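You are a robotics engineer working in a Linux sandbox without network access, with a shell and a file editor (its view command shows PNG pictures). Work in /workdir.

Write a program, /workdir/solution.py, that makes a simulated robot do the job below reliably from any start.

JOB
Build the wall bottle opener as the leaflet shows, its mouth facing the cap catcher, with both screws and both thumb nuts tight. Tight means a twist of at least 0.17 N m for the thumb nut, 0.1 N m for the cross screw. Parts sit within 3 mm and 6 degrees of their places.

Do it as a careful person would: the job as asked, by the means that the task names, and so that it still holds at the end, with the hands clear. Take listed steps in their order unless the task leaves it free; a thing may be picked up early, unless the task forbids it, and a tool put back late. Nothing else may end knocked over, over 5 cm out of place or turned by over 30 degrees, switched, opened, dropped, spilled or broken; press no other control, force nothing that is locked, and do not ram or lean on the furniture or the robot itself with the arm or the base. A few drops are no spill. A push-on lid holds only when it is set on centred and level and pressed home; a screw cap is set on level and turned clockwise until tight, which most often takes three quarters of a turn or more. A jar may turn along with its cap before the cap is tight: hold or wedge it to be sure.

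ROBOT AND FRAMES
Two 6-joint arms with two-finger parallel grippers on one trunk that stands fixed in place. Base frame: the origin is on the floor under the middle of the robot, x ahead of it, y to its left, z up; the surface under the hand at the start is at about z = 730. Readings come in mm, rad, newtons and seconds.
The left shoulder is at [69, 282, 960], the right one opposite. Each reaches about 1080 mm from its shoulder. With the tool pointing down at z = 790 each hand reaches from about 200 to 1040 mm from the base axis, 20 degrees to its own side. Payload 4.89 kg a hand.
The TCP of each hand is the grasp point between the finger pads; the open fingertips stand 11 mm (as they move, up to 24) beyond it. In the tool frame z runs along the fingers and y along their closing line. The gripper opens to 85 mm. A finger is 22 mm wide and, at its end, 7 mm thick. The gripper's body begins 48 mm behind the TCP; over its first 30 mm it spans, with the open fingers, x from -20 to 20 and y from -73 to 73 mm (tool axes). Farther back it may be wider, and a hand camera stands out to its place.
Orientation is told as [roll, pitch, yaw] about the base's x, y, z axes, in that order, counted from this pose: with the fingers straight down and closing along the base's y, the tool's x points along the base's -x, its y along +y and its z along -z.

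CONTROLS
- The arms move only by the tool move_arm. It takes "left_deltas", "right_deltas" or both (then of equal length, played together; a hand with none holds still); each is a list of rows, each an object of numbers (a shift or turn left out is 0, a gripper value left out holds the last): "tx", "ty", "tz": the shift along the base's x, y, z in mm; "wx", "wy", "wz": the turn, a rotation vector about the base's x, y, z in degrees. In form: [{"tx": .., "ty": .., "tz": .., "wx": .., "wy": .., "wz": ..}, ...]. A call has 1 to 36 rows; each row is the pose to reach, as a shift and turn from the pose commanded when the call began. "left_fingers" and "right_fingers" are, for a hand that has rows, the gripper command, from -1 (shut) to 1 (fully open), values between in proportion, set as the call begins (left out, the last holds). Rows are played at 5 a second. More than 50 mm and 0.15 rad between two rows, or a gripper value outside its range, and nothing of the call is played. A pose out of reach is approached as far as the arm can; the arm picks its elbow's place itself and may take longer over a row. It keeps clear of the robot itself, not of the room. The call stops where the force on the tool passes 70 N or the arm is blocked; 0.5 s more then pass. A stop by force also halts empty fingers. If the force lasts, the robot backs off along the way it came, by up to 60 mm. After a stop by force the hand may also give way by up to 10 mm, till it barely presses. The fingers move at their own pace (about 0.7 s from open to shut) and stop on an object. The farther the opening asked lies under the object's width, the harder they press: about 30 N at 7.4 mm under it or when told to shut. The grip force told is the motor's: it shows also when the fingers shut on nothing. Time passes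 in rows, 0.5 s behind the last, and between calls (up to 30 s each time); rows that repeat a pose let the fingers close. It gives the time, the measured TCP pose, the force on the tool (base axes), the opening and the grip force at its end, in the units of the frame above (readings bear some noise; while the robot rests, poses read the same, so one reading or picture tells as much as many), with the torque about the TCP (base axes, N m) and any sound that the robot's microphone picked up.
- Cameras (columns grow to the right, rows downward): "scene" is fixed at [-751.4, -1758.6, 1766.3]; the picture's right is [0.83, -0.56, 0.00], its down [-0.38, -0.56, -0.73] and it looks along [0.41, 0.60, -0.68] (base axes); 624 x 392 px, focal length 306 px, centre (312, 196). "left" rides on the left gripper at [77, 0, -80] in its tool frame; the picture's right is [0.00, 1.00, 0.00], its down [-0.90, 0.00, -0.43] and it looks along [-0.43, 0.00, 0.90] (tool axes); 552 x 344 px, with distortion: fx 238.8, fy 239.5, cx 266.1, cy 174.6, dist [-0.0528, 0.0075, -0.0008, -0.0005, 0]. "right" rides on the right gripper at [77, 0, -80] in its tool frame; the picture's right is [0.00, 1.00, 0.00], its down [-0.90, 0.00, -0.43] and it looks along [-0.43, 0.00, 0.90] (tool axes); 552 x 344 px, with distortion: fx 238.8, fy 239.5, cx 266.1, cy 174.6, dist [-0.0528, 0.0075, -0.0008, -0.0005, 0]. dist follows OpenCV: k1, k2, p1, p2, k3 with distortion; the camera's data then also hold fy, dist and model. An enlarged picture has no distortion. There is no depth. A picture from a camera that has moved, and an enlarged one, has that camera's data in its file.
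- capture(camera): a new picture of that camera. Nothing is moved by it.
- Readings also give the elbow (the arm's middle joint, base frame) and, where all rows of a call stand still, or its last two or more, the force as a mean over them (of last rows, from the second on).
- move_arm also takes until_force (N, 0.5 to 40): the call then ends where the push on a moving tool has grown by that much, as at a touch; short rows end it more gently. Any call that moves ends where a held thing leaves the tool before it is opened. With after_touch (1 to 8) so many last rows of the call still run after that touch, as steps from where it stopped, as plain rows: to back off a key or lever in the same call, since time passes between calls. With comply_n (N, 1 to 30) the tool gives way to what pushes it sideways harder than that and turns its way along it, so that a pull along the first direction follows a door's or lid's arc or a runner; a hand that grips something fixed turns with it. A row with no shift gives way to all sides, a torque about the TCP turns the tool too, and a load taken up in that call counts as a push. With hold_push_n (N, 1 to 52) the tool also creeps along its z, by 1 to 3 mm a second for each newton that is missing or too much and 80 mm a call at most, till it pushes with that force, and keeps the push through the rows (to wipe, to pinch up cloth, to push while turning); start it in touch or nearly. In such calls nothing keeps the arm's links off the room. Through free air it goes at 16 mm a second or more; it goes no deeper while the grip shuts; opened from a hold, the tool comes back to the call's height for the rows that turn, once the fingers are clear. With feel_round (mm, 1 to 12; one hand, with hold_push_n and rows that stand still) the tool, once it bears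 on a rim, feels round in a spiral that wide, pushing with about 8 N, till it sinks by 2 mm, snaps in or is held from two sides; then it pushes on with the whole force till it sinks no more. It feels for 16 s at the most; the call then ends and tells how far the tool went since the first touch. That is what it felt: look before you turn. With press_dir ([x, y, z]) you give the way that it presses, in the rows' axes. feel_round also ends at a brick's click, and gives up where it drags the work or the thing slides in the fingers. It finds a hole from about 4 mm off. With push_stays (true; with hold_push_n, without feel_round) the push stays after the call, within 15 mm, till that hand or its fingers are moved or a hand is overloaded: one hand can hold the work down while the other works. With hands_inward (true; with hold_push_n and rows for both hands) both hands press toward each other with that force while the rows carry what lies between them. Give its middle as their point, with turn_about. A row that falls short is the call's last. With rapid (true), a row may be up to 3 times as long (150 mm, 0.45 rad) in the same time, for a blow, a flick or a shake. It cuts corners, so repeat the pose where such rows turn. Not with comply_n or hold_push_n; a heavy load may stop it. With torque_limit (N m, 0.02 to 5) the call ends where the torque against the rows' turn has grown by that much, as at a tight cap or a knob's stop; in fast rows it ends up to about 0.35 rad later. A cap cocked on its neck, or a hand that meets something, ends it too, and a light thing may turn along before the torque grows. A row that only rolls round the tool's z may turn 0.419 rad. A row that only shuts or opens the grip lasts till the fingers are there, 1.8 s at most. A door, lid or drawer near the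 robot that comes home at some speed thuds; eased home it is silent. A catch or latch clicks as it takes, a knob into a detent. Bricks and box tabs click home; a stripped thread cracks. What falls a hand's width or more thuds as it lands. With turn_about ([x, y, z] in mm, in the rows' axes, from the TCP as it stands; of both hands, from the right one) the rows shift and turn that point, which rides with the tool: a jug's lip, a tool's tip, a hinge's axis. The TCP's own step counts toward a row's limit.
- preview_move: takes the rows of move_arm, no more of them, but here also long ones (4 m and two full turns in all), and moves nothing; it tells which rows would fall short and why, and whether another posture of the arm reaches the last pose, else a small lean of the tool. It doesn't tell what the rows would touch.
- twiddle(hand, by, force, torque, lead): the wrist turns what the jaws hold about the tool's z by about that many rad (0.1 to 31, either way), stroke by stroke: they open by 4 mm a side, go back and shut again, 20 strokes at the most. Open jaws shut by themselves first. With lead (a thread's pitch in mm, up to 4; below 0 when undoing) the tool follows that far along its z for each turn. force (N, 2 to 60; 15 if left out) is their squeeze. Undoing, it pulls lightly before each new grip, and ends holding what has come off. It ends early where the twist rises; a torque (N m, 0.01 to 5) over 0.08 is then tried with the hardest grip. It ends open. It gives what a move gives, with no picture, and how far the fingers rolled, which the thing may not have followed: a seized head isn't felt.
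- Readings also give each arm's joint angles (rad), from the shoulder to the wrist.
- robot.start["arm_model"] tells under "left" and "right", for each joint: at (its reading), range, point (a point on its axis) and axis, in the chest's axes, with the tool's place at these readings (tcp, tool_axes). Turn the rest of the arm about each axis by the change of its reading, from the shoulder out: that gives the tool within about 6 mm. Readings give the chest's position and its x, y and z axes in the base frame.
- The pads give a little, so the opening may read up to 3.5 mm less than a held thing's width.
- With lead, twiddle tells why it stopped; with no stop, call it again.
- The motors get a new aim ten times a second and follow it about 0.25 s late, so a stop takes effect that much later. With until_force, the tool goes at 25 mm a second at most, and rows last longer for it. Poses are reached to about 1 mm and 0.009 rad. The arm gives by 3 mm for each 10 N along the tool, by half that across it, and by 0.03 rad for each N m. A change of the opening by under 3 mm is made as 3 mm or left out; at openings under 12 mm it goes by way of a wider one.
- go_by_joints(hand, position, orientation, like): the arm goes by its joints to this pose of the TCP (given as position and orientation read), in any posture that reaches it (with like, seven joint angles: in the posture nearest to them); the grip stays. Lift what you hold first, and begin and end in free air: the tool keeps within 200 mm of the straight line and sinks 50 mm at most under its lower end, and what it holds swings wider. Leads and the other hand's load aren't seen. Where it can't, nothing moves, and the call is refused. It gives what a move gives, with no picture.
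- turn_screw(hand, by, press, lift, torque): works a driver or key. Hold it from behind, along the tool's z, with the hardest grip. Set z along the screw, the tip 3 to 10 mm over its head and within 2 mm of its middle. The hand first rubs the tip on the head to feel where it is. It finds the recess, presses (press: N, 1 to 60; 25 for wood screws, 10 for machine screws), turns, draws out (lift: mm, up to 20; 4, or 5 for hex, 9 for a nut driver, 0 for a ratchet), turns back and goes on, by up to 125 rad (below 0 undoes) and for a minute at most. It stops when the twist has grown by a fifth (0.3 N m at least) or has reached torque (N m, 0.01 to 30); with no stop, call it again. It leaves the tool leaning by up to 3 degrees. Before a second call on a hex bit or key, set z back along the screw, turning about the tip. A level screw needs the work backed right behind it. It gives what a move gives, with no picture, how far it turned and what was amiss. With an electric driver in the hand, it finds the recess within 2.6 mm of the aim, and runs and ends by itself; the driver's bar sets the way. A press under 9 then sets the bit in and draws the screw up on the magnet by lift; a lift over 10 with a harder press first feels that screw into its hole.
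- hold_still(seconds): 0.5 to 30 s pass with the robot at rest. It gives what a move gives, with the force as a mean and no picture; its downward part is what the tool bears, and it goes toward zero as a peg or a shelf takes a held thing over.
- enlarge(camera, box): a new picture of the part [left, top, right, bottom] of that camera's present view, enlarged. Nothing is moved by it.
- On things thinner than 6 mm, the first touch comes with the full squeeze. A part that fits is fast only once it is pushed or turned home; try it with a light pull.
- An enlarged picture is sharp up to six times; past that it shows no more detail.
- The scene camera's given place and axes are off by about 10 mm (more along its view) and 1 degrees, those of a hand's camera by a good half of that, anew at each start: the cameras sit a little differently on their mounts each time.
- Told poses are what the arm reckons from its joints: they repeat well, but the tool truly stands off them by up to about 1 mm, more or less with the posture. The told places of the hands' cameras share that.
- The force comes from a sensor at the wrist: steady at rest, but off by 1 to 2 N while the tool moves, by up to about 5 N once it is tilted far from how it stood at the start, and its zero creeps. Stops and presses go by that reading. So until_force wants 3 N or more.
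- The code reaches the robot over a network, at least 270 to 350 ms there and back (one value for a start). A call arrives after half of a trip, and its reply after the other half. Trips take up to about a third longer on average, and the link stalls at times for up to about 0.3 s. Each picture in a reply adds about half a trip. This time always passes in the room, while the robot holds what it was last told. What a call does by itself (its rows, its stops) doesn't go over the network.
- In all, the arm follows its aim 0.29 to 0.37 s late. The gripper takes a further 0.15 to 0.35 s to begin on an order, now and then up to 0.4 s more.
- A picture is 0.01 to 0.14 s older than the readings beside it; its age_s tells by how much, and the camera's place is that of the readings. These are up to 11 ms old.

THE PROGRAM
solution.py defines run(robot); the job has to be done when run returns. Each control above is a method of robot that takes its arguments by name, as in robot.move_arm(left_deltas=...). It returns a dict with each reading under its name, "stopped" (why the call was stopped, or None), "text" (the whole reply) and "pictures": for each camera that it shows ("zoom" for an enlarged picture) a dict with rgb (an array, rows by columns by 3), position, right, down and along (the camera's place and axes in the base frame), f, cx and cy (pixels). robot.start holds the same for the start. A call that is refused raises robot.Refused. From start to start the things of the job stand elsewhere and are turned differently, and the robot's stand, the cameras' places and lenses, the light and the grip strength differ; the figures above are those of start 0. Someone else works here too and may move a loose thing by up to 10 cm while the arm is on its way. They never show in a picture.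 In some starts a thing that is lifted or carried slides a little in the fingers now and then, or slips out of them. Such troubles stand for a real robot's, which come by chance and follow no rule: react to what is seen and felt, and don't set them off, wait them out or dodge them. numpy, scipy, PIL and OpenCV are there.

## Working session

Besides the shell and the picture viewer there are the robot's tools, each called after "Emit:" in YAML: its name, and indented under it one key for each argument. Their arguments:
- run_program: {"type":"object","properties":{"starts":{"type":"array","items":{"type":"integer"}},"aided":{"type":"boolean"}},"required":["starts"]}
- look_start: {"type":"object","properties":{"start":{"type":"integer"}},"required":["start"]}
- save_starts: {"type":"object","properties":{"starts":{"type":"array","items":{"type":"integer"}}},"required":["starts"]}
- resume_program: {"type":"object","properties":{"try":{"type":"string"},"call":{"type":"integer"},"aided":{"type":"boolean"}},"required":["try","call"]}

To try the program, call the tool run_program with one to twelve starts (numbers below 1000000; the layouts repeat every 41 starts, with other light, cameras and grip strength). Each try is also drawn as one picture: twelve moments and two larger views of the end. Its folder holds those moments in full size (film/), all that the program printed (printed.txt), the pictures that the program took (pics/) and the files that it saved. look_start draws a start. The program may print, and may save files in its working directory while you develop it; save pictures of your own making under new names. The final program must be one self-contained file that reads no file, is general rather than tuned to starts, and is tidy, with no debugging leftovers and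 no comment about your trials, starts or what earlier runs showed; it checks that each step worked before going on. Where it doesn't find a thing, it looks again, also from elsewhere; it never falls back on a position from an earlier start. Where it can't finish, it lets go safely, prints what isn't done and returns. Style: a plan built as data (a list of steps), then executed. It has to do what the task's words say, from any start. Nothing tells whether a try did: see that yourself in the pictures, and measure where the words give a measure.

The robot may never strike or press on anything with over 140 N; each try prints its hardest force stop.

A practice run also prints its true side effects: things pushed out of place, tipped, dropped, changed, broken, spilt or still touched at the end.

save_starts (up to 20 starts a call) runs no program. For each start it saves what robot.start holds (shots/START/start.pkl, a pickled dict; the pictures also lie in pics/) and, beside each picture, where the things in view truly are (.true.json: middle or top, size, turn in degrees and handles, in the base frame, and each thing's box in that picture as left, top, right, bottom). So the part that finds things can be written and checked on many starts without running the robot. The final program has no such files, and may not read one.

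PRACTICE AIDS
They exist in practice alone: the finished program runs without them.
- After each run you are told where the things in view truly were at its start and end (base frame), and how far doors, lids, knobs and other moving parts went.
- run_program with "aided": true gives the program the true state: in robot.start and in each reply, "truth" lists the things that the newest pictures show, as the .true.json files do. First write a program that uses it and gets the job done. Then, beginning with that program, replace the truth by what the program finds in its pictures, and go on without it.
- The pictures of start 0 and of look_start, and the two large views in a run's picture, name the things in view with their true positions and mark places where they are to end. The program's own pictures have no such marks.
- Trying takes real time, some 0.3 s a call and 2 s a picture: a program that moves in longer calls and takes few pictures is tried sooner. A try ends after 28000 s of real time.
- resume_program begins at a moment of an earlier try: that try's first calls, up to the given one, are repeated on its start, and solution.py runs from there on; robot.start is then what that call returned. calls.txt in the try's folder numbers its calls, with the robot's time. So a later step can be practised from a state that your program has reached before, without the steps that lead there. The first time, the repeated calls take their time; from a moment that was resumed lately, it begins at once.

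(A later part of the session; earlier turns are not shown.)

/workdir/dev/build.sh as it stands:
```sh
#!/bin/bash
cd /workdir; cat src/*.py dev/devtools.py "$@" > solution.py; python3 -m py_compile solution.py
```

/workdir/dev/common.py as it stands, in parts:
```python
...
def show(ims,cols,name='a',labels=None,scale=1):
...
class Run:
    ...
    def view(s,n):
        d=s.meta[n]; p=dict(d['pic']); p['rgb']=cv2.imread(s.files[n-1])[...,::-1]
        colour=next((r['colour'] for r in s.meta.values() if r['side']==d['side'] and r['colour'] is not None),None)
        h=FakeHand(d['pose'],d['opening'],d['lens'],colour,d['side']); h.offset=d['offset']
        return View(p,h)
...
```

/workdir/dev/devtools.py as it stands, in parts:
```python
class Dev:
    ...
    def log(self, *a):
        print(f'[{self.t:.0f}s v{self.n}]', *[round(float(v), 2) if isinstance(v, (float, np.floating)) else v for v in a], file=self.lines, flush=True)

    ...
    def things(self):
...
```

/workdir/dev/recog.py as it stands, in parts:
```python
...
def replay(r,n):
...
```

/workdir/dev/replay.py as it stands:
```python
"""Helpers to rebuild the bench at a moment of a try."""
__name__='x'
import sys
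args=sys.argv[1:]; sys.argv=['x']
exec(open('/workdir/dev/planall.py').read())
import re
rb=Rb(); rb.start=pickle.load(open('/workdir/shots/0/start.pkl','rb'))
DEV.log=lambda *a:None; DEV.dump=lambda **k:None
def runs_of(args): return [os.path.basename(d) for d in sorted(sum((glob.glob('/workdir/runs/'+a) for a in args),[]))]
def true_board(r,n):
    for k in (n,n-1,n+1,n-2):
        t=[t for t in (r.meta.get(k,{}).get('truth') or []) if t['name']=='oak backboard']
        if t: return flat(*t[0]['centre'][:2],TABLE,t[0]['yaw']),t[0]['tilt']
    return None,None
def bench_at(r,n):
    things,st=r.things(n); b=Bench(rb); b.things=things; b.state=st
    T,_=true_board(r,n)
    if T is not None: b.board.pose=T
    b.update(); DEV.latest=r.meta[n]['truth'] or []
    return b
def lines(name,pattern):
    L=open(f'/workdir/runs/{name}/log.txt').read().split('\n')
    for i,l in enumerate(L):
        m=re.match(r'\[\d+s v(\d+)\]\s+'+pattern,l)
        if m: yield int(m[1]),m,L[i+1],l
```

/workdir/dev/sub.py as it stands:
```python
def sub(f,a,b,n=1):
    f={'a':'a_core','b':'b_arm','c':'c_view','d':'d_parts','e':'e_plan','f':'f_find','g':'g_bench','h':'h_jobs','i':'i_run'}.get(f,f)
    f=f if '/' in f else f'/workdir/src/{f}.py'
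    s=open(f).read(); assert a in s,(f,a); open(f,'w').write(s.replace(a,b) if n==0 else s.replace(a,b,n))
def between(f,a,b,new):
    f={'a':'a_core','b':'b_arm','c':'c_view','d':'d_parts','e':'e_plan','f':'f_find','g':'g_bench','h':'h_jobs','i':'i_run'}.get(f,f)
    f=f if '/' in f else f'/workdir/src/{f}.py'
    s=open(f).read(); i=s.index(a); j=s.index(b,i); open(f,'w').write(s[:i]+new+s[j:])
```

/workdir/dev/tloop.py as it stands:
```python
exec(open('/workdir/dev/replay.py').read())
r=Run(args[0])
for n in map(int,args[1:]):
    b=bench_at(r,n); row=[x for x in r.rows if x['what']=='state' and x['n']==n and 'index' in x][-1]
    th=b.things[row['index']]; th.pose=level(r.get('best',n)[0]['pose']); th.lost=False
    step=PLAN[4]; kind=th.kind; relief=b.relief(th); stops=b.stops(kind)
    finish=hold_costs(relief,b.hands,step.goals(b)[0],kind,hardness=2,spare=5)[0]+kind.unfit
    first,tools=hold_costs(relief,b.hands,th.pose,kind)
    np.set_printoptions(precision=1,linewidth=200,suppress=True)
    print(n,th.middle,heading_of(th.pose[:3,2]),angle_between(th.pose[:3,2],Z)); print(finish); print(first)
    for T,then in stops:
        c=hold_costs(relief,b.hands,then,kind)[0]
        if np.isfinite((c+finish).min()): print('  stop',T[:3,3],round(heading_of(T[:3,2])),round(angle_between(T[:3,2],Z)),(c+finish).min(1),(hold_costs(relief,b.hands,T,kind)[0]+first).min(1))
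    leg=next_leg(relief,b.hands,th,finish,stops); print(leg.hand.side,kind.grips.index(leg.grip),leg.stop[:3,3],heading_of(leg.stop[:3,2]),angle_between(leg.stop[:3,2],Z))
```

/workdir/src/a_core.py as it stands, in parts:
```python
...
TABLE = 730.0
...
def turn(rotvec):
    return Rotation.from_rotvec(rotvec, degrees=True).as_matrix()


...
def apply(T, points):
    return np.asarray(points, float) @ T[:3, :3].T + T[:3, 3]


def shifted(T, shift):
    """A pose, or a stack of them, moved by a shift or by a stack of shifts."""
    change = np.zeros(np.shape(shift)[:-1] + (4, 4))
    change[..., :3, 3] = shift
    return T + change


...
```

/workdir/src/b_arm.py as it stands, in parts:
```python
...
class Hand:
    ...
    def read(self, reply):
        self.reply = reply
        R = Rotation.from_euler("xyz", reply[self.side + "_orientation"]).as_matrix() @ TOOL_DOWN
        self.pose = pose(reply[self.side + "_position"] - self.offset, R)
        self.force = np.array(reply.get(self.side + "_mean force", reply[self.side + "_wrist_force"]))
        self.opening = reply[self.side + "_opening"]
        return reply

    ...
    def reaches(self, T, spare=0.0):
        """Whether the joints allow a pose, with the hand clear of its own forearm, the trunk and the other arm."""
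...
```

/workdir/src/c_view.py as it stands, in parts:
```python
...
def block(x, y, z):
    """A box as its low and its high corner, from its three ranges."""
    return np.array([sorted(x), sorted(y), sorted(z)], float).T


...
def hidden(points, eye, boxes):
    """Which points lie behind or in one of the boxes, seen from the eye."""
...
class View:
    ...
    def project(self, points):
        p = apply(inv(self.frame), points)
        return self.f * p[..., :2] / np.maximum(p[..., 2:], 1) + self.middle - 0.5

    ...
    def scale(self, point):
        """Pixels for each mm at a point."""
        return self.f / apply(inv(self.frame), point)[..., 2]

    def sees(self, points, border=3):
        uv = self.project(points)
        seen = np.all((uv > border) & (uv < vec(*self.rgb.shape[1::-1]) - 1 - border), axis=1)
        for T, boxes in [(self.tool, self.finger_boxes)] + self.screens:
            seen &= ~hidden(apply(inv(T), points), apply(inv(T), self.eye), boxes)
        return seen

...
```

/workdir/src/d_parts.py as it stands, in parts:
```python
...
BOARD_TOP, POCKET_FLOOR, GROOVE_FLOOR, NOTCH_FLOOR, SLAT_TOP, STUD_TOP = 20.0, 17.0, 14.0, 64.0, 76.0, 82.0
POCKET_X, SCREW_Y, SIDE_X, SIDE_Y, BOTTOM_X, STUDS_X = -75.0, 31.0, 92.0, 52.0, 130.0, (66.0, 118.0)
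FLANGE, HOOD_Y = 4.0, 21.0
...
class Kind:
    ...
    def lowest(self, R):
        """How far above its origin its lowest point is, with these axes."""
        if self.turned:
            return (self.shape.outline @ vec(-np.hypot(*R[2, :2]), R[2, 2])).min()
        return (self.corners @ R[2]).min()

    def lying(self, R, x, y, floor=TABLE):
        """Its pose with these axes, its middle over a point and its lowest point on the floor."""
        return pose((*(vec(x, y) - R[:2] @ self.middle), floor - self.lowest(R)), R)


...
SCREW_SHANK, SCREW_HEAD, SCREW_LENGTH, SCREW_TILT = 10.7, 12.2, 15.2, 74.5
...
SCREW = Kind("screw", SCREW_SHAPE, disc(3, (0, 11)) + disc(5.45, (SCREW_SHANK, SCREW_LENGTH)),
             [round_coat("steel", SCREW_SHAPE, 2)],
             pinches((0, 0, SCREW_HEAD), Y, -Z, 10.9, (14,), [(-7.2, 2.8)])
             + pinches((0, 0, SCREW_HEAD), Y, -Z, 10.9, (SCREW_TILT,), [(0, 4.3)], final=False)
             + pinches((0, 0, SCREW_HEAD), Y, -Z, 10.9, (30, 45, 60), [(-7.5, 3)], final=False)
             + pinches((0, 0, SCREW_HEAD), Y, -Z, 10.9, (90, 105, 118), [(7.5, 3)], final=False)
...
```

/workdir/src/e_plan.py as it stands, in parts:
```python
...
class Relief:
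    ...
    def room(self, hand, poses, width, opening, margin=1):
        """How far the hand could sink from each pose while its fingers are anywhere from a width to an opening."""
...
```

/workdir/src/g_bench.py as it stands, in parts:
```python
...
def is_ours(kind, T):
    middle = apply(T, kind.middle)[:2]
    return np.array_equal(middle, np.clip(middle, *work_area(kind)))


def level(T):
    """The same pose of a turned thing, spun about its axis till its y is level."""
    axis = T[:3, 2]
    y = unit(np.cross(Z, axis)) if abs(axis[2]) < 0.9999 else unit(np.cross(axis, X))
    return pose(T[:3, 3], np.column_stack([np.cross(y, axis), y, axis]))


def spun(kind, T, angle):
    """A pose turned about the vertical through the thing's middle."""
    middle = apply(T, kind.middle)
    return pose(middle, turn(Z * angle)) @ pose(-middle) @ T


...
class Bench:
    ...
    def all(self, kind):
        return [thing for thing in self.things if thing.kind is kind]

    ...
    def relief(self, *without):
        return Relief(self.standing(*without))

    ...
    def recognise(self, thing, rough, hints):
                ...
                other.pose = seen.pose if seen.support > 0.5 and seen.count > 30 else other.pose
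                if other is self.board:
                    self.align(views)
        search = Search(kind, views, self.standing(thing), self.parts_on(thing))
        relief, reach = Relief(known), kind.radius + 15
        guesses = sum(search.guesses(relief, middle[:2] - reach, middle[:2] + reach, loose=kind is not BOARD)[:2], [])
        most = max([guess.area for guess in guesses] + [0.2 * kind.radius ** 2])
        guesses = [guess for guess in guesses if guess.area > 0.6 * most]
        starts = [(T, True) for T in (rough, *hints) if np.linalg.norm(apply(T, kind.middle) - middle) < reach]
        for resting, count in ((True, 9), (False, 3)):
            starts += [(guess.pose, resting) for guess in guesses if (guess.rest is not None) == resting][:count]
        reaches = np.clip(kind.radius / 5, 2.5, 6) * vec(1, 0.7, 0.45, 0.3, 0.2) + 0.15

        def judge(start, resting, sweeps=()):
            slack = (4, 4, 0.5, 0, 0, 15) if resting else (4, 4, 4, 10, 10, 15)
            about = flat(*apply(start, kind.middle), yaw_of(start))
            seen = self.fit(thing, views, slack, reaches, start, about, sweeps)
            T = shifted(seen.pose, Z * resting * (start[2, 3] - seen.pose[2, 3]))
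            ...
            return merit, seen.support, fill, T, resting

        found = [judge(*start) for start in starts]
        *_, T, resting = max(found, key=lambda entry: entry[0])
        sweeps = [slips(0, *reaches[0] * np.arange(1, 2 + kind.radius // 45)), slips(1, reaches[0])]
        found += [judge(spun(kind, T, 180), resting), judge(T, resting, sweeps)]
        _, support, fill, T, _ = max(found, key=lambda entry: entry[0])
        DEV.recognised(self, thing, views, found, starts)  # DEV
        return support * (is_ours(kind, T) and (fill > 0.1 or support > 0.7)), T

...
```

```bash
cd /workdir && for c in 3 4 6; do sed -i -E "s/def free_spots\(self, kind, count=[0-9]\)/def free_spots(self, kind, count=$c)/" src/g_bench.py; dev/build.sh; echo count $c; ( time python3 dev/tloop.py 031_start167 45 49 53 ) 2>&1 | grep -E "^(left|right|real)|stop" | awk '!/stop/ || n++<14'; done; grep -n "free_spots" src/*.py
```

```text
count 3
  stop [580.   52.7 732.4] 90 74 [inf 3.7] [0.2 0.1]
  stop [580.   52.9 739.8] 90 110 [inf 3.7] [1.  0.9]
  stop [607.3 220.  732.4] 180 74 [inf 3.5] [0.2 0.3]
  stop [600.  227.3 732.4] -90 74 [inf 3.5] [0.2 0.2]
  stop [594.8 225.2 732.4] -45 74 [inf 3.3] [0.1 0.1]
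  stop [607.1 220.  739.8] 180 110 [inf 3.5] [1.  1.1]
  stop [600.  227.1 739.8] -90 110 [inf 3.5] [1.  1.1]
  stop [595.  225.  739.8] -45 110 [inf 3.3] [1. 1.]
  stop [ 580.  -332.7  732.4] -90 74 [inf 3.2] [0.7 0.1]
  stop [ 574.8 -334.8  732.4] -45 74 [inf 3.2] [0.7 0. ]
  stop [ 580.  -332.9  739.8] -90 110 [inf 3.2] [2.  0.9]
  stop [ 575.  -335.   739.8] -45 110 [inf 3.2] [1.9 0.9]
right 3 [ 574.8 -334.8  732.4] -45.00000000000002 74.5
  stop [580.   52.7 732.4] 90 74 [inf 3.7] [0.2 0.1]
  stop [580.   52.9 739.8] 90 110 [inf 3.7] [1. 1.]
left 3 [494.8 285.2 732.4] -45.00000000000002 74.5
left 3 [594.8 225.2 732.4] -45.00000000000002 74.5
real	0m10.589s
count 4
  stop [580.   52.7 732.4] 90 74 [inf 3.7] [0.2 0.1]
  stop [580.   52.9 739.8] 90 110 [inf 3.7] [1.  0.9]
  stop [607.3 220.  732.4] 180 74 [inf 3.5] [0.2 0.3]
  stop [600.  227.3 732.4] -90 74 [inf 3.5] [0.2 0.2]
  stop [594.8 225.2 732.4] -45 74 [inf 3.3] [0.1 0.1]
  stop [607.1 220.  739.8] 180 110 [inf 3.5] [1.  1.1]
  stop [600.  227.1 739.8] -90 110 [inf 3.5] [1.  1.1]
  stop [595.  225.  739.8] -45 110 [inf 3.3] [1. 1.]
  stop [ 580.  -332.7  732.4] -90 74 [inf 3.2] [0.7 0.1]
  stop [ 574.8 -334.8  732.4] -45 74 [inf 3.2] [0.7 0. ]
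  stop [ 580.  -332.9  739.8] -90 110 [inf 3.2] [2.  0.9]
  stop [ 575.  -335.   739.8] -45 110 [inf 3.2] [1.9 0.9]
right 3 [ 574.8 -334.8  732.4] -45.00000000000002 74.5
  stop [580.   52.7 732.4] 90 74 [inf 3.7] [0.2 0.1]
  stop [580.   52.9 739.8] 90 110 [inf 3.7] [1. 1.]
left 3 [494.8 285.2 732.4] -45.00000000000002 74.5
left 3 [594.8 225.2 732.4] -45.00000000000002 74.5
real	0m12.642s
count 6
  stop [580.   52.7 732.4] 90 74 [inf 3.7] [0.2 0.1]
  stop [580.   52.9 739.8] 90 110 [inf 3.7] [1.  0.9]
  stop [607.3 220.  732.4] 180 74 [inf 3.5] [0.2 0.3]
  stop [600.  227.3 732.4] -90 74 [inf 3.5] [0.2 0.2]
  stop [594.8 225.2 732.4] -45 74 [inf 3.3] [0.1 0.1]
  stop [607.1 220.  739.8] 180 110 [inf 3.5] [1.  1.1]
  stop [600.  227.1 739.8] -90 110 [inf 3.5] [1.  1.1]
  stop [595.  225.  739.8] -45 110 [inf 3.3] [1. 1.]
  stop [ 580.  -332.7  732.4] -90 74 [inf 3.2] [0.7 0.1]
  stop [ 574.8 -334.8  732.4] -45 74 [inf 3.2] [0.7 0. ]
  stop [ 580.  -332.9  739.8] -90 110 [inf 3.2] [2.  0.9]
  stop [ 575.  -335.   739.8] -45 110 [inf 3.2] [1.9 0.9]
  stop [ 554.8 -165.2  732.4] 45 74 [inf 3.2] [0.2 0. ]
  stop [ 560.  -167.3  732.4] 90 74 [inf 3.7] [0.2 0.1]
right 3 [ 554.8 -165.2  732.4] 45.00000000000001 74.5
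left 3 [494.8 285.2 732.4] -45.00000000000002 74.5
left 3 [594.8 225.2 732.4] -45.00000000000002 74.5
real	0m19.519s
src/g_bench.py:386:    def free_spots(self, kind, count=6):
src/g_bench.py:400:        for spot in self.free_spots(kind):
src/g_bench.py:527:            T = kind.lying(tool_axes(hand.heading(MEETING)) @ hand.load.held[:3, :3], *self.free_spots(kind)[0])
src/g_bench.py:609:        spot = thing.kind.lying(turn(thing.kind.rests[0]), *self.free_spots(thing.kind)[0])
```

```bash
cd /workdir && sed -i -E "s/def free_spots\(self, kind, count=[0-9]\)/def free_spots(self, kind, count=3)/" src/g_bench.py; dev/build.sh; cat > dev/tloop2.py <<'E'
exec(open('/workdir/dev/replay.py').read())
r=Run(args[0]); np.set_printoptions(precision=2,linewidth=200,suppress=True)
for n in map(int,args[1:]):
    b=bench_at(r,n); row=[x for x in r.rows if x['what']=='state' and x['n']==n and 'index' in x][-1]
    th=b.things[row['index']]; T=level(r.get('best',n)[0]['pose']); relief=b.relief(th); h=b.hands[1]
    ideal=SCREW.lying(turn(Z*-45)@turn(Y*SCREW_TILT),*apply(T,SCREW.middle)[:2].round(-1))
    for name,P in (('real',T),('ideal',ideal)):
      for g in (0,1):
        tools=np.array([P@tw@SCREW.grips[g].tool for tw in SCREW.twins]); ok=(np.abs(tools[:,2,1])<0.3)&(tools[:,2,2]<-0.4); tools=tools[ok]
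        print(n,name,P[:3,3],g,'skew',tools[:,2,1],'room',relief.room(h,tools,10.9,16.9),'reach',[max([s for s in range(-30,60,2) if h.reaches(t,s) and h.reaches(shifted(t,Z*70),s)],default=None) for t in tools])
E
python3 dev/tloop2.py 031_start167 49 53 87
```

```text
49 real [594.75 224.83 731.45] 0 skew [ 0.25  0.   -0.25] room [-28.77 -27.37 -28.77] reach [22, 44, 58]
49 real [594.75 224.83 731.45] 1 skew [-0.25 -0.    0.25] room [-3.65  0.06 -3.65] reach [22, 44, 58]
49 ideal [594.82 225.18 732.39] 0 skew [ 0.25  0.   -0.25] room [-28.23 -26.83 -28.23] reach [32, 56, 58]
49 ideal [594.82 225.18 732.39] 1 skew [-0.25 -0.    0.25] room [-2.74  0.97 -2.74] reach [32, 56, 58]
53 real [494.29 284.95 731.39] 0 skew [ 0.25  0.   -0.25] room [-29.37 -27.97 -29.37] reach [58, 58, 58]
53 real [494.29 284.95 731.39] 1 skew [-0.25 -0.    0.25] room [-3.76 -0.05 -3.76] reach [58, 58, 58]
53 ideal [494.82 285.18 732.39] 0 skew [ 0.25  0.   -0.25] room [-28.23 -26.83 -28.23] reach [58, 58, 58]
53 ideal [494.82 285.18 732.39] 1 skew [-0.25 -0.    0.25] room [-2.74  0.97 -2.74] reach [58, 58, 58]
87 real [493.93 285.73 732.39] 0 skew [ 0.25  0.   -0.25] room [-28.23 -26.83 -28.23] reach [58, 58, 58]
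87 real [493.93 285.73 732.39] 1 skew [-0.25 -0.    0.25] room [-2.74  0.97 -2.74] reach [58, 58, 58]
87 ideal [494.82 285.18 732.39] 0 skew [ 0.25  0.   -0.25] room [-28.23 -26.83 -28.23] reach [58, 58, 58]
87 ideal [494.82 285.18 732.39] 1 skew [-0.25 -0.    0.25] room [-2.74  0.97 -2.74] reach [58, 58, 58]
```

```bash
cd /workdir && cp old/src_ctx12a/e_plan.py src/e_plan.py && python3 - <<'E'
exec(open('/workdir/dev/sub.py').read())
sub('g','''def spun(kind, T, angle):''','''def grounded(kind, T):
    """The same pose, set on the table if it is all but on it."""
    height = T[2, 3] + kind.lowest(T[:3, :3]) - TABLE
    return shifted(T, -Z * height * (abs(height) < 2.5))


def spun(kind, T, angle):''')
sub('g','''        starts = [(T, True) for T in (rough, *hints) if np.linalg.norm(apply(T, kind.middle) - middle) < reach]
''','''        starts = [(T, True) for T in (grounded(kind, rough), *hints)
                  if np.linalg.norm(apply(T, kind.middle) - middle) < reach]
''')
sub('g','''        return support * (is_ours(kind, T) and (fill > 0.1 or support > 0.7)), T''','''        return support * (is_ours(kind, T) and (fill > 0.1 or support > 0.7)), grounded(kind, T)''')
E
dev/build.sh; (for k in slat opener "side panel" "bottom panel"; do echo == $k; python3 dev/rall.py "$k" '027*'; done > /tmp/a.txt 2>&1 & for k in screw "thumb nut" ; do echo == $k; python3 dev/rall.py "$k" '027*' ; done > /tmp/b.txt 2>&1; wait; cat /tmp/a.txt /tmp/b.txt | cut -c1-200)
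```

```text
== slat
29 cases 0 shown
== opener
13 cases 0 shown
== side panel
24 cases 0 shown
== bottom panel
13 cases 0 shown
== screw
64 cases 0 shown
== thumb nut
39 cases 0 shown
```

```bash
cd /workdir && for s in 163 165 166 169 170; do echo == $s; grep -E "turn_screw" runs/031_start$s/log.txt | sed -E 's/\[ +/[/g; s/ +/ /g' | cut -c1-200; done | head -50; python3 - <<'E'
import re
for s in (163,165,166,169,170):
    L=open(f'/workdir/runs/031_start{s}/log.txt').read().split('\n')
    print(s,[re.match(r'\[\d+s v(\d+)',l)[1] for l in L if 'confirm' in l][-3:])
E
```

```text
== 163
[584s v75] turn_screw tip [-0.53 -1.65 23.91] held [-0.07 -0.04 183.35] None | turned: 15.324
[648s v79] turn_screw tip [-1.02 0. 25.89] held [0.62 0.14 183.34] None | turned: 8.622
[709s v83] turn_screw tip [1.29 -0.14 20.76] held [-0.58 1.36 185.61] 'the twist has grown' | turned: 6.667
[794s v87] turn_screw tip [-1.28 -0.92 24.88] held [1.02 1.9 189.39] None | turned: 15.324
[949s v99] turn_screw tip [1.04 -3.77 20.9 ] held [-0.73 -2.4 184.73] None | turned: 13.02
[1008s v103] turn_screw tip [-11.96 -0.92 22.35] held [2.43 -8.19 180.74] 'it turns freely and follows no thread' | turned: 4.206
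[1070s v107] turn_screw tip [4.38 -5.76 19.94] held [5.88 -2.35 183.28] None | turned: 10.489
[1120s v111] turn_screw tip [1.09 0.63 14.57] held [2.41 -0.92 184.75] 'the twist has grown' | turned: 2.164
== 165
[521s v75] turn_screw tip [-0.56 -0.95 24.19] held [0.92 0.13 182.34] None | turned: 16.476
[590s v79] turn_screw tip [-0.6 -0.63 21.45] held [1.36 0.46 182.18] None | turned: 13.526
[632s v83] turn_screw tip [-0.14 0.78 17.2 ] held [1.26 1.82 181.29] 'the twist has grown' | turned: 3.683
[714s v87] turn_screw tip [-0.22 -0.26 25.12] held [1.99 1.17 181.76] None | turned: 8.395
[778s v91] turn_screw tip [-0.25 -0.5 25.87] held [2.25 1.04 181.21] None | turned: 8.221
[853s v95] turn_screw tip [0.86 0.36 21.66] held [2.63 1.13 182.66] 'the twist has grown' | turned: 12.793
== 166
[489s v71] turn_screw tip [1.55 0.99 24.64] held [-2.27 -0.25 181.61] None | turned: 12.689
[553s v75] turn_screw tip [0.94 0.46 21.96] held [-0.17 0.17 182.98] None | turned: 12.165
[616s v79] turn_screw tip [-0.98 -0.54 15.8 ] held [0.88 0.3 182.01] 'the twist has grown' | turned: 9.058
[696s v83] turn_screw tip [1.34 1.42 24.8 ] held [1.09 0.67 181.7 ] None | turned: 12.165
[763s v87] turn_screw tip [0.77 1.9 23.7 ] held [2.97 0.99 181.12] None | turned: 12.165
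[827s v91] turn_screw tip [-2.5 -0.18 15.84] held [4.66 1.02 181.38] 'the twist has grown' | turned: 9.844
== 169
[543s v80] turn_screw tip [-2.77 1.59 25.29] held [-1.44 -1.17 182.15] None | turned: 8.43
[614s v84] turn_screw tip [-0.16 0.95 23.55] held [1.12 0.12 181.38] None | turned: 15.341
[667s v88] turn_screw tip [-0.02 -0.25 16.64] held [1.98 1.06 181.27] 'the twist has grown' | turned: 8.5
[746s v92] turn_screw tip [-1.48 0.62 25. ] held [1.99 1.42 181.63] None | turned: 13.928
[816s v96] turn_screw tip [-2.45 0.6 21.82] held [2.95 2.31 181.18] None | turned: 15.324
[865s v100] turn_screw tip [0.72 -2.63 16.29] held [5.24 2.39 180.53] 'the twist has grown' | turned: 2.862
== 170
[546s v76] turn_screw tip [-1.66 2.73 24.86] held [-1.2 0.97 183.9 ] 'the bit has found no recess' | turned: 0.0
[686s v88] turn_screw tip [-1.57 0.03 25.74] held [2.03 0.46 181.86] None | turned: 8.412
[753s v92] turn_screw tip [0.79 -1.46 23.99] held [1.08 0.54 182.26] None | turned: 12.13
[809s v96] turn_screw tip [-1.29 0.73 16.67] held [3.36 0.37 182.24] 'the twist has grown' | turned: 10.385
[892s v100] turn_screw tip [0.32 -1.13 25.57] held [3.74 0.09 181.37] None | turned: 14.783
[962s v104] turn_screw tip [-1.75 -0.49 20.97] held [5.43 0.46 181.83] None | turned: 15.289
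[1006s v108] turn_screw tip [-1.17 0.87 15.57] held [5.34 0.7 181.53] 'the twist has grown' | turned: 4.328
163 ['183', '193', '207']
165 ['179', '197', '207']
166 ['158', '172', '186']
169 ['162', '172', '182']
170 ['196', '206', '216']
```

```bash
cd /workdir && cat dev/common.py | head -60; ls runs/031_start169/pics | head -5; ls runs/031_start169/pics | wc -l; ls runs/031_start169/film; cat runs/031_start169/pics/$(ls runs/031_start169/pics | grep json | tail -1) | head -c 600
```

```text
import pickle,glob,sys,os,time
from PIL import Image, ImageDraw
for _f in sorted(glob.glob('/workdir/src/*.py')): exec(compile(open(_f).read(),_f,'exec'))
np.set_printoptions(precision=2,suppress=True,linewidth=200)
def draw(view,items,scale=1):
    im=cv2.resize(view.rgb.astype(np.uint8),None,fx=scale,fy=scale,interpolation=cv2.INTER_CUBIC)
    for shape,T in items:
        p,_=shape.edges(apply(inv(T),view.eye)); p=apply(T,p); p=p[view.sees(p)]
        for u in (view.project(p)+.5)*scale-.5: cv2.circle(im,tuple(np.round(u*16).astype(int)),12,(0,255,255),-1,cv2.LINE_AA,4)
    return im
def show(ims,cols,name='a',labels=None,scale=1):
    ims=[np.clip(i,0,255).astype(np.uint8) for i in ims]
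    if scale!=1: ims=[cv2.resize(i,None,fx=scale,fy=scale,interpolation=cv2.INTER_AREA) for i in ims]
    h=max(i.shape[0] for i in ims); w=max(i.shape[1] for i in ims)
    out=Image.new('RGB',(w*cols,h*((len(ims)+cols-1)//cols)))
    for k,i in enumerate(ims):
        p=Image.fromarray(i).convert('RGB')
        if labels: ImageDraw.Draw(p).text((3,3),str(labels[k]),fill=(255,255,0))
        out.paste(p,(k%cols*w,k//cols*h))
    out.save(f'/workdir/pics/{name}.png')
def data9():
    return {int(r.split('start')[1]):pickle.load(open(r+'/data.pkl','rb')) for r in glob.glob('/workdir/runs/009*')}
class FakeHand:
    def __init__(s,T,opening,lens,colour=None,side=None): s.pose,s.opening,s.lens_error,s.table_colour,s.offset,s.side=T,opening,lens,colour,np.zeros(3),side
def loadview(run,n):
    d=pickle.load(open(sorted(glob.glob('/workdir/runs/'+run))[-1]+f'/v{n:03d}.pkl','rb'))
    p=dict(d['pic']); p['rgb']=cv2.imdecode(p['rgb'],1)
    return View(p,FakeHand(d['pose'],d['opening'],d['lens'],d.get('colour'),d['side'])),d
def views9(d,k):
    LENS=pickle.load(open('/workdir/dev/lens9.pkl','rb'))
    vs=[(s['tag'],View(s['pic'],FakeHand(s['pose'],s['opening'],LENS[k][s['side']],None,s['side']))) for s in d['shots'] if s['tag']!='fing']
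    for side in ('left','right'):
        c=np.median(np.concatenate([v.colours[::4,::4].reshape(-1,3) for g,v in vs if g=='survey' and v.hand.side==side]),0)
        for g,v in vs:
            if v.hand.side==side: v.hand.table_colour=c
    return vs
class Run:
    """A try's saved data."""
    def __init__(s,run):
        s.dir=sorted(glob.glob('/workdir/runs/'+run))[-1]; s.rows=[]
        with open(s.dir+'/data.pkl','rb') as f:
            while True:
                try: s.rows.append(pickle.load(f))
                except Exception: break
        s.files=sorted(glob.glob(s.dir+'/pics/*_zoom.png'),key=lambda p:int(os.path.basename(p).split('_')[0]))
        s.meta={r['n']:r for r in s.rows if r['what']=='view'}
    def view(s,n):
        d=s.meta[n]; p=dict(d['pic']); p['rgb']=cv2.imread(s.files[n-1])[...,::-1]
        colour=next((r['colour'] for r in s.meta.values() if r['side']==d['side'] and r['colour'] is not None),None)
        h=FakeHand(d['pose'],d['opening'],d['lens'],colour,d['side']); h.offset=d['offset']
        return View(p,h)
    def get(s,what,n): return [r for r in s.rows if r['what']==what and r['n']==n]
    def things(s,n):
        r=[r for r in s.rows if r['what']=='state' and r['n']<=n][-1]
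        return [Thing(KINDS[k],T,place,lost=lost) for k,T,place,lost in r['things']],r
KINDS={k.name:k for k in list(globals().values()) if isinstance(k,Kind)}
000_left.json
000_left.png
000_right.json
000_right.png
000_scene.json
370
00_0s.png
01_33s.png
02_81s.png
03_154s.png
04_218s.png
05_305s.png
06_383s.png
07_614s.png
08_962s.png
09_1190s.png
10_1464s.png
11_1735s.png
{"position": [585.7, 192.2, 1009.0], "right": [0.1733, 0.9849, 0.002], "down": [0.8879, -0.1572, 0.4323], "along": [0.4261, -0.0731, -0.9017], "f": 601.1, "cx": 266.7, "cy": 269.8, "age_s": 0.053}
```

```bash
cd /workdir && cat > dev/ends.py <<'E'
"""ends.py RUNGLOB : the opener with its screws, from the best picture after the driver was put back"""
exec(open('/workdir/dev/replay.py').read())
ims=[];labels=[]
for name in runs_of(args):
    r=Run(name); n0=[n for n,*_ in lines(name,'STEP stand the first side')][0]; best=None
    for n in range(n0+1,len(r.files)+1):
        v=r.view(n); things,_=r.things(n); B=things[0].pose
        pts=apply(B,[(POCKET_X+x,y,BOARD_TOP) for x in (-20,20) for y in (-40,40)]); uv=v.project(pts)
        hood=hidden(apply(inv(B),apply(B,[(POCKET_X,y,POCKET_FLOOR+FLANGE+3) for y in (-31,31)])),apply(inv(B),v.eye),[block((POCKET_X-23,POCKET_X+23),(-21,21),(0,POCKET_FLOOR+32))])
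        if v.sees(pts).all() and v.scale(pts).min()>0:
            s=v.scale(pts.mean(0))*(1-0.3*hood.sum())
            if best is None or s>best[0]: best=s,n,v,uv
    if best is None: print(name,'none'); continue
    s,n,v,uv=best; c=uv.mean(0); h=np.ptp(uv,axis=0).max()*0.62
    ims.append(cv2.resize(cv2.getRectSubPix(v.rgb,(int(2*h),)*2,tuple(map(float,c))),(270,270),interpolation=cv2.INTER_CUBIC)); labels.append(f'{name} v{n}')
show(ims,6,'a',labels)
E
python3 dev/ends.py '031*'
```

```text
(no output)
```

View /workdir/pics/a.png

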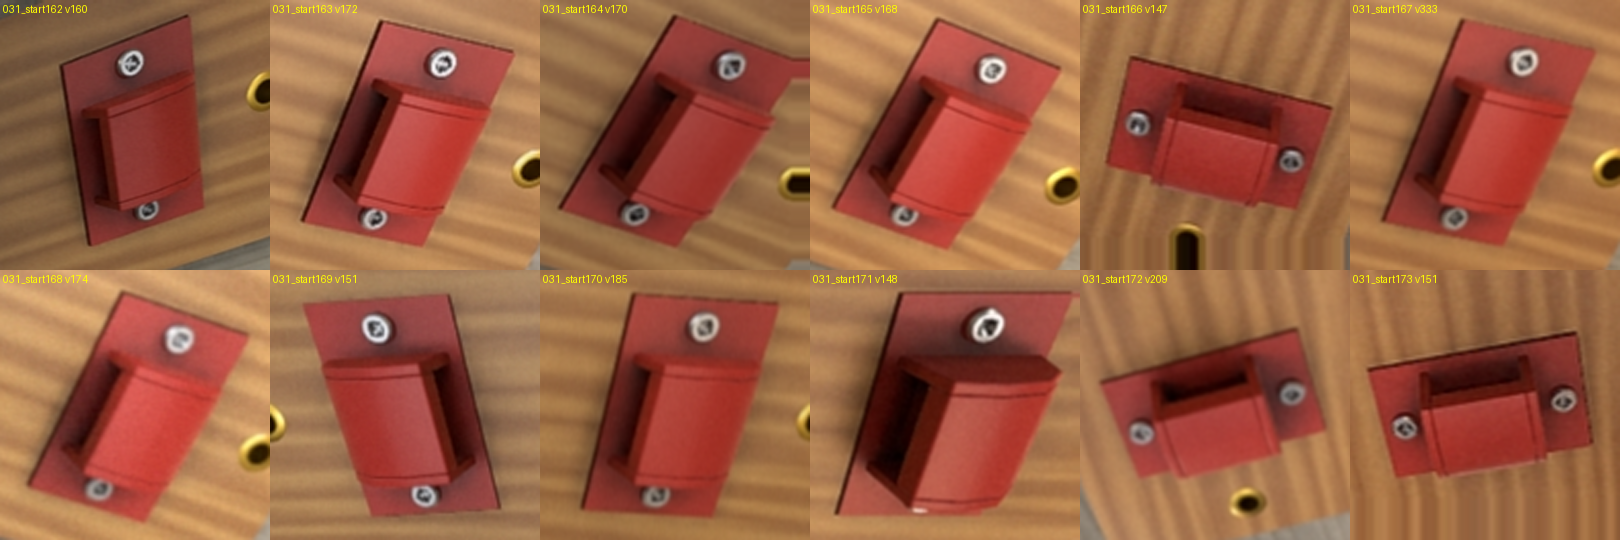

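```bash
cd /workdir && for s in 169 170 171 172; do echo == $s; grep -E -B4 -A4 "SETBACK.*(missed|not where)" runs/031_start$s/log.txt | sed -E 's/\[ +/[/g; s/ +/ /g' | cut -c1-150; done
```

```text
== 169
[188s v35] recognised screw left support 0.83 fill 0.74 at [829. 175. 734.] scores [0.8 1.39 1.39 0.98 0.83 0.78 1.3 1.31 0.09 0.82 1.39]
[188s v35] leg screw left grip 31 stop at [500. -253. 732.] lean 1
[193s v36] last look screw support 0.87 209 moved [-0.15 -0.06 0.01] 
[200s v36] grasp screw left opening 0.0 of 15.7 force [-0.2 -0.21 0. ]
[202s v36] SETBACK Setback('the fingers missed the screw') grasp:1671 < take:1651 < fetch:1787 < pick:2145 < set_screw:2224
[202s v36] STEP look for harm after a setback cpu 38
[209s v38] board backboard support 0.89 1837 moved [-0.02 -0.23 0.42] 
[209s v38] STEP set the first screw in its hole cpu 39
[218s v40] recognised screw left support 0.05 fill -0.93 at [835. 173. 734.] scores [-3.87 -3.9 -3.58]
== 170
[108s v22] STEP seat the opener in its pocket cpu 27
[130s v24] recognised opener right support 0.87 fill 0.75 at [598. -4. 746.] scores [1.47 1.47 1.28 0.75 0.7 0.74 0.71 1.22 1.43 0.3 1.28 1.47]
[130s v24] leg opener right grip 0 last lean 0
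[136s v25] last look opener support 0.12 208 moved [1.83 -0.96 -0. ] 
[136s v25] SETBACK Setback('the opener is not where it was seen') take:1638 < fetch:1787 < pick:2145 < seat_part:2209
[136s v25] STEP look for harm after a setback cpu 30
[142s v27] board backboard support 0.93 1452 moved [-0.16 -0.65 0.13] 
[142s v27] STEP seat the opener in its pocket cpu 31
[153s v29] recognised opener right support 0.82 fill 0.86 at [593. 64. 746.] scores [-0.54 1.39 1.39 1.2 0.73 0.8 0.65 0.63 0.66 1.27 1.27 1.08 1.19 1
== 171
[272s v47] STEP set the second screw in its hole cpu 42
[289s v49] recognised screw left support 0.64 fill 0.52 at [664. 62. 734.] scores [1.17 1.18 1.17 0.96 0.77 1.1 -0.07 -0.14 0.72 1.17]
[289s v49] leg screw left grip 1 last lean 60
[296s v50] last look screw support 0.02 205 moved [-1.11 0.33 -0. ] 
[296s v50] SETBACK Setback('the screw is not where it was seen') take:1638 < fetch:1787 < pick:2145 < set_screw:2224
[296s v50] STEP look for harm after a setback cpu 45
[308s v52] board backboard support 0.95 1615 moved [0.06 0.2 0.44] 
[308s v52] STEP set the second screw in its hole cpu 46
[322s v54] recognised screw left support 0.03 fill -0.94 at [663. 61. 734.] scores [-3.81 -3.58 -3.83]
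== 172
[1773s v233] recognised thumb nut right support 0.86 fill 0.68 at [617. -259. 738.] scores [1.42 1.03 1.42 0.96 1.03 0.91 0.91 0.9 1.06 0.88 1.17 0.95
[1773s v233] leg thumb nut right grip 0 last lean 0
[1776s v234] last look thumb nut support 0.82 219 moved [-0.14 -0.02 -0.03] 
[1784s v234] grasp thumb nut right opening 0.0 of 25 force [-0.43 0.21 0.23]
[1786s v234] SETBACK Setback('the fingers missed the thumb nut') grasp:1671 < take:1651 < fetch:1787 < pick:2145 < fit_nut:2363
[1786s v234] STEP look for harm after a setback cpu 163
[1792s v236] board backboard support 0.86 2356 moved [0.17 -0.09 0.2 ] 
[1792s v236] STEP run the second thumb nut tight cpu 163
[1804s v238] recognised thumb nut right support 0.03 fill -1.0 at [613. -258. 738.] scores [-6.68 -6.67 -6.68]
```

```bash
cd /workdir && dev/build.sh; python3 dev/names.py | grep -v "unused local"; for f in src/*.py; do awk 'length>120 && !/# DEV$/ {print FILENAME":"NR}' $f; done; cp -r src old/src_ctx12b
```

```text
unused globals ['SIDE_X', 'run']
unused methods []
unread attrs ['calls']
unknown attrs ['NAMES']
long lines 21
```

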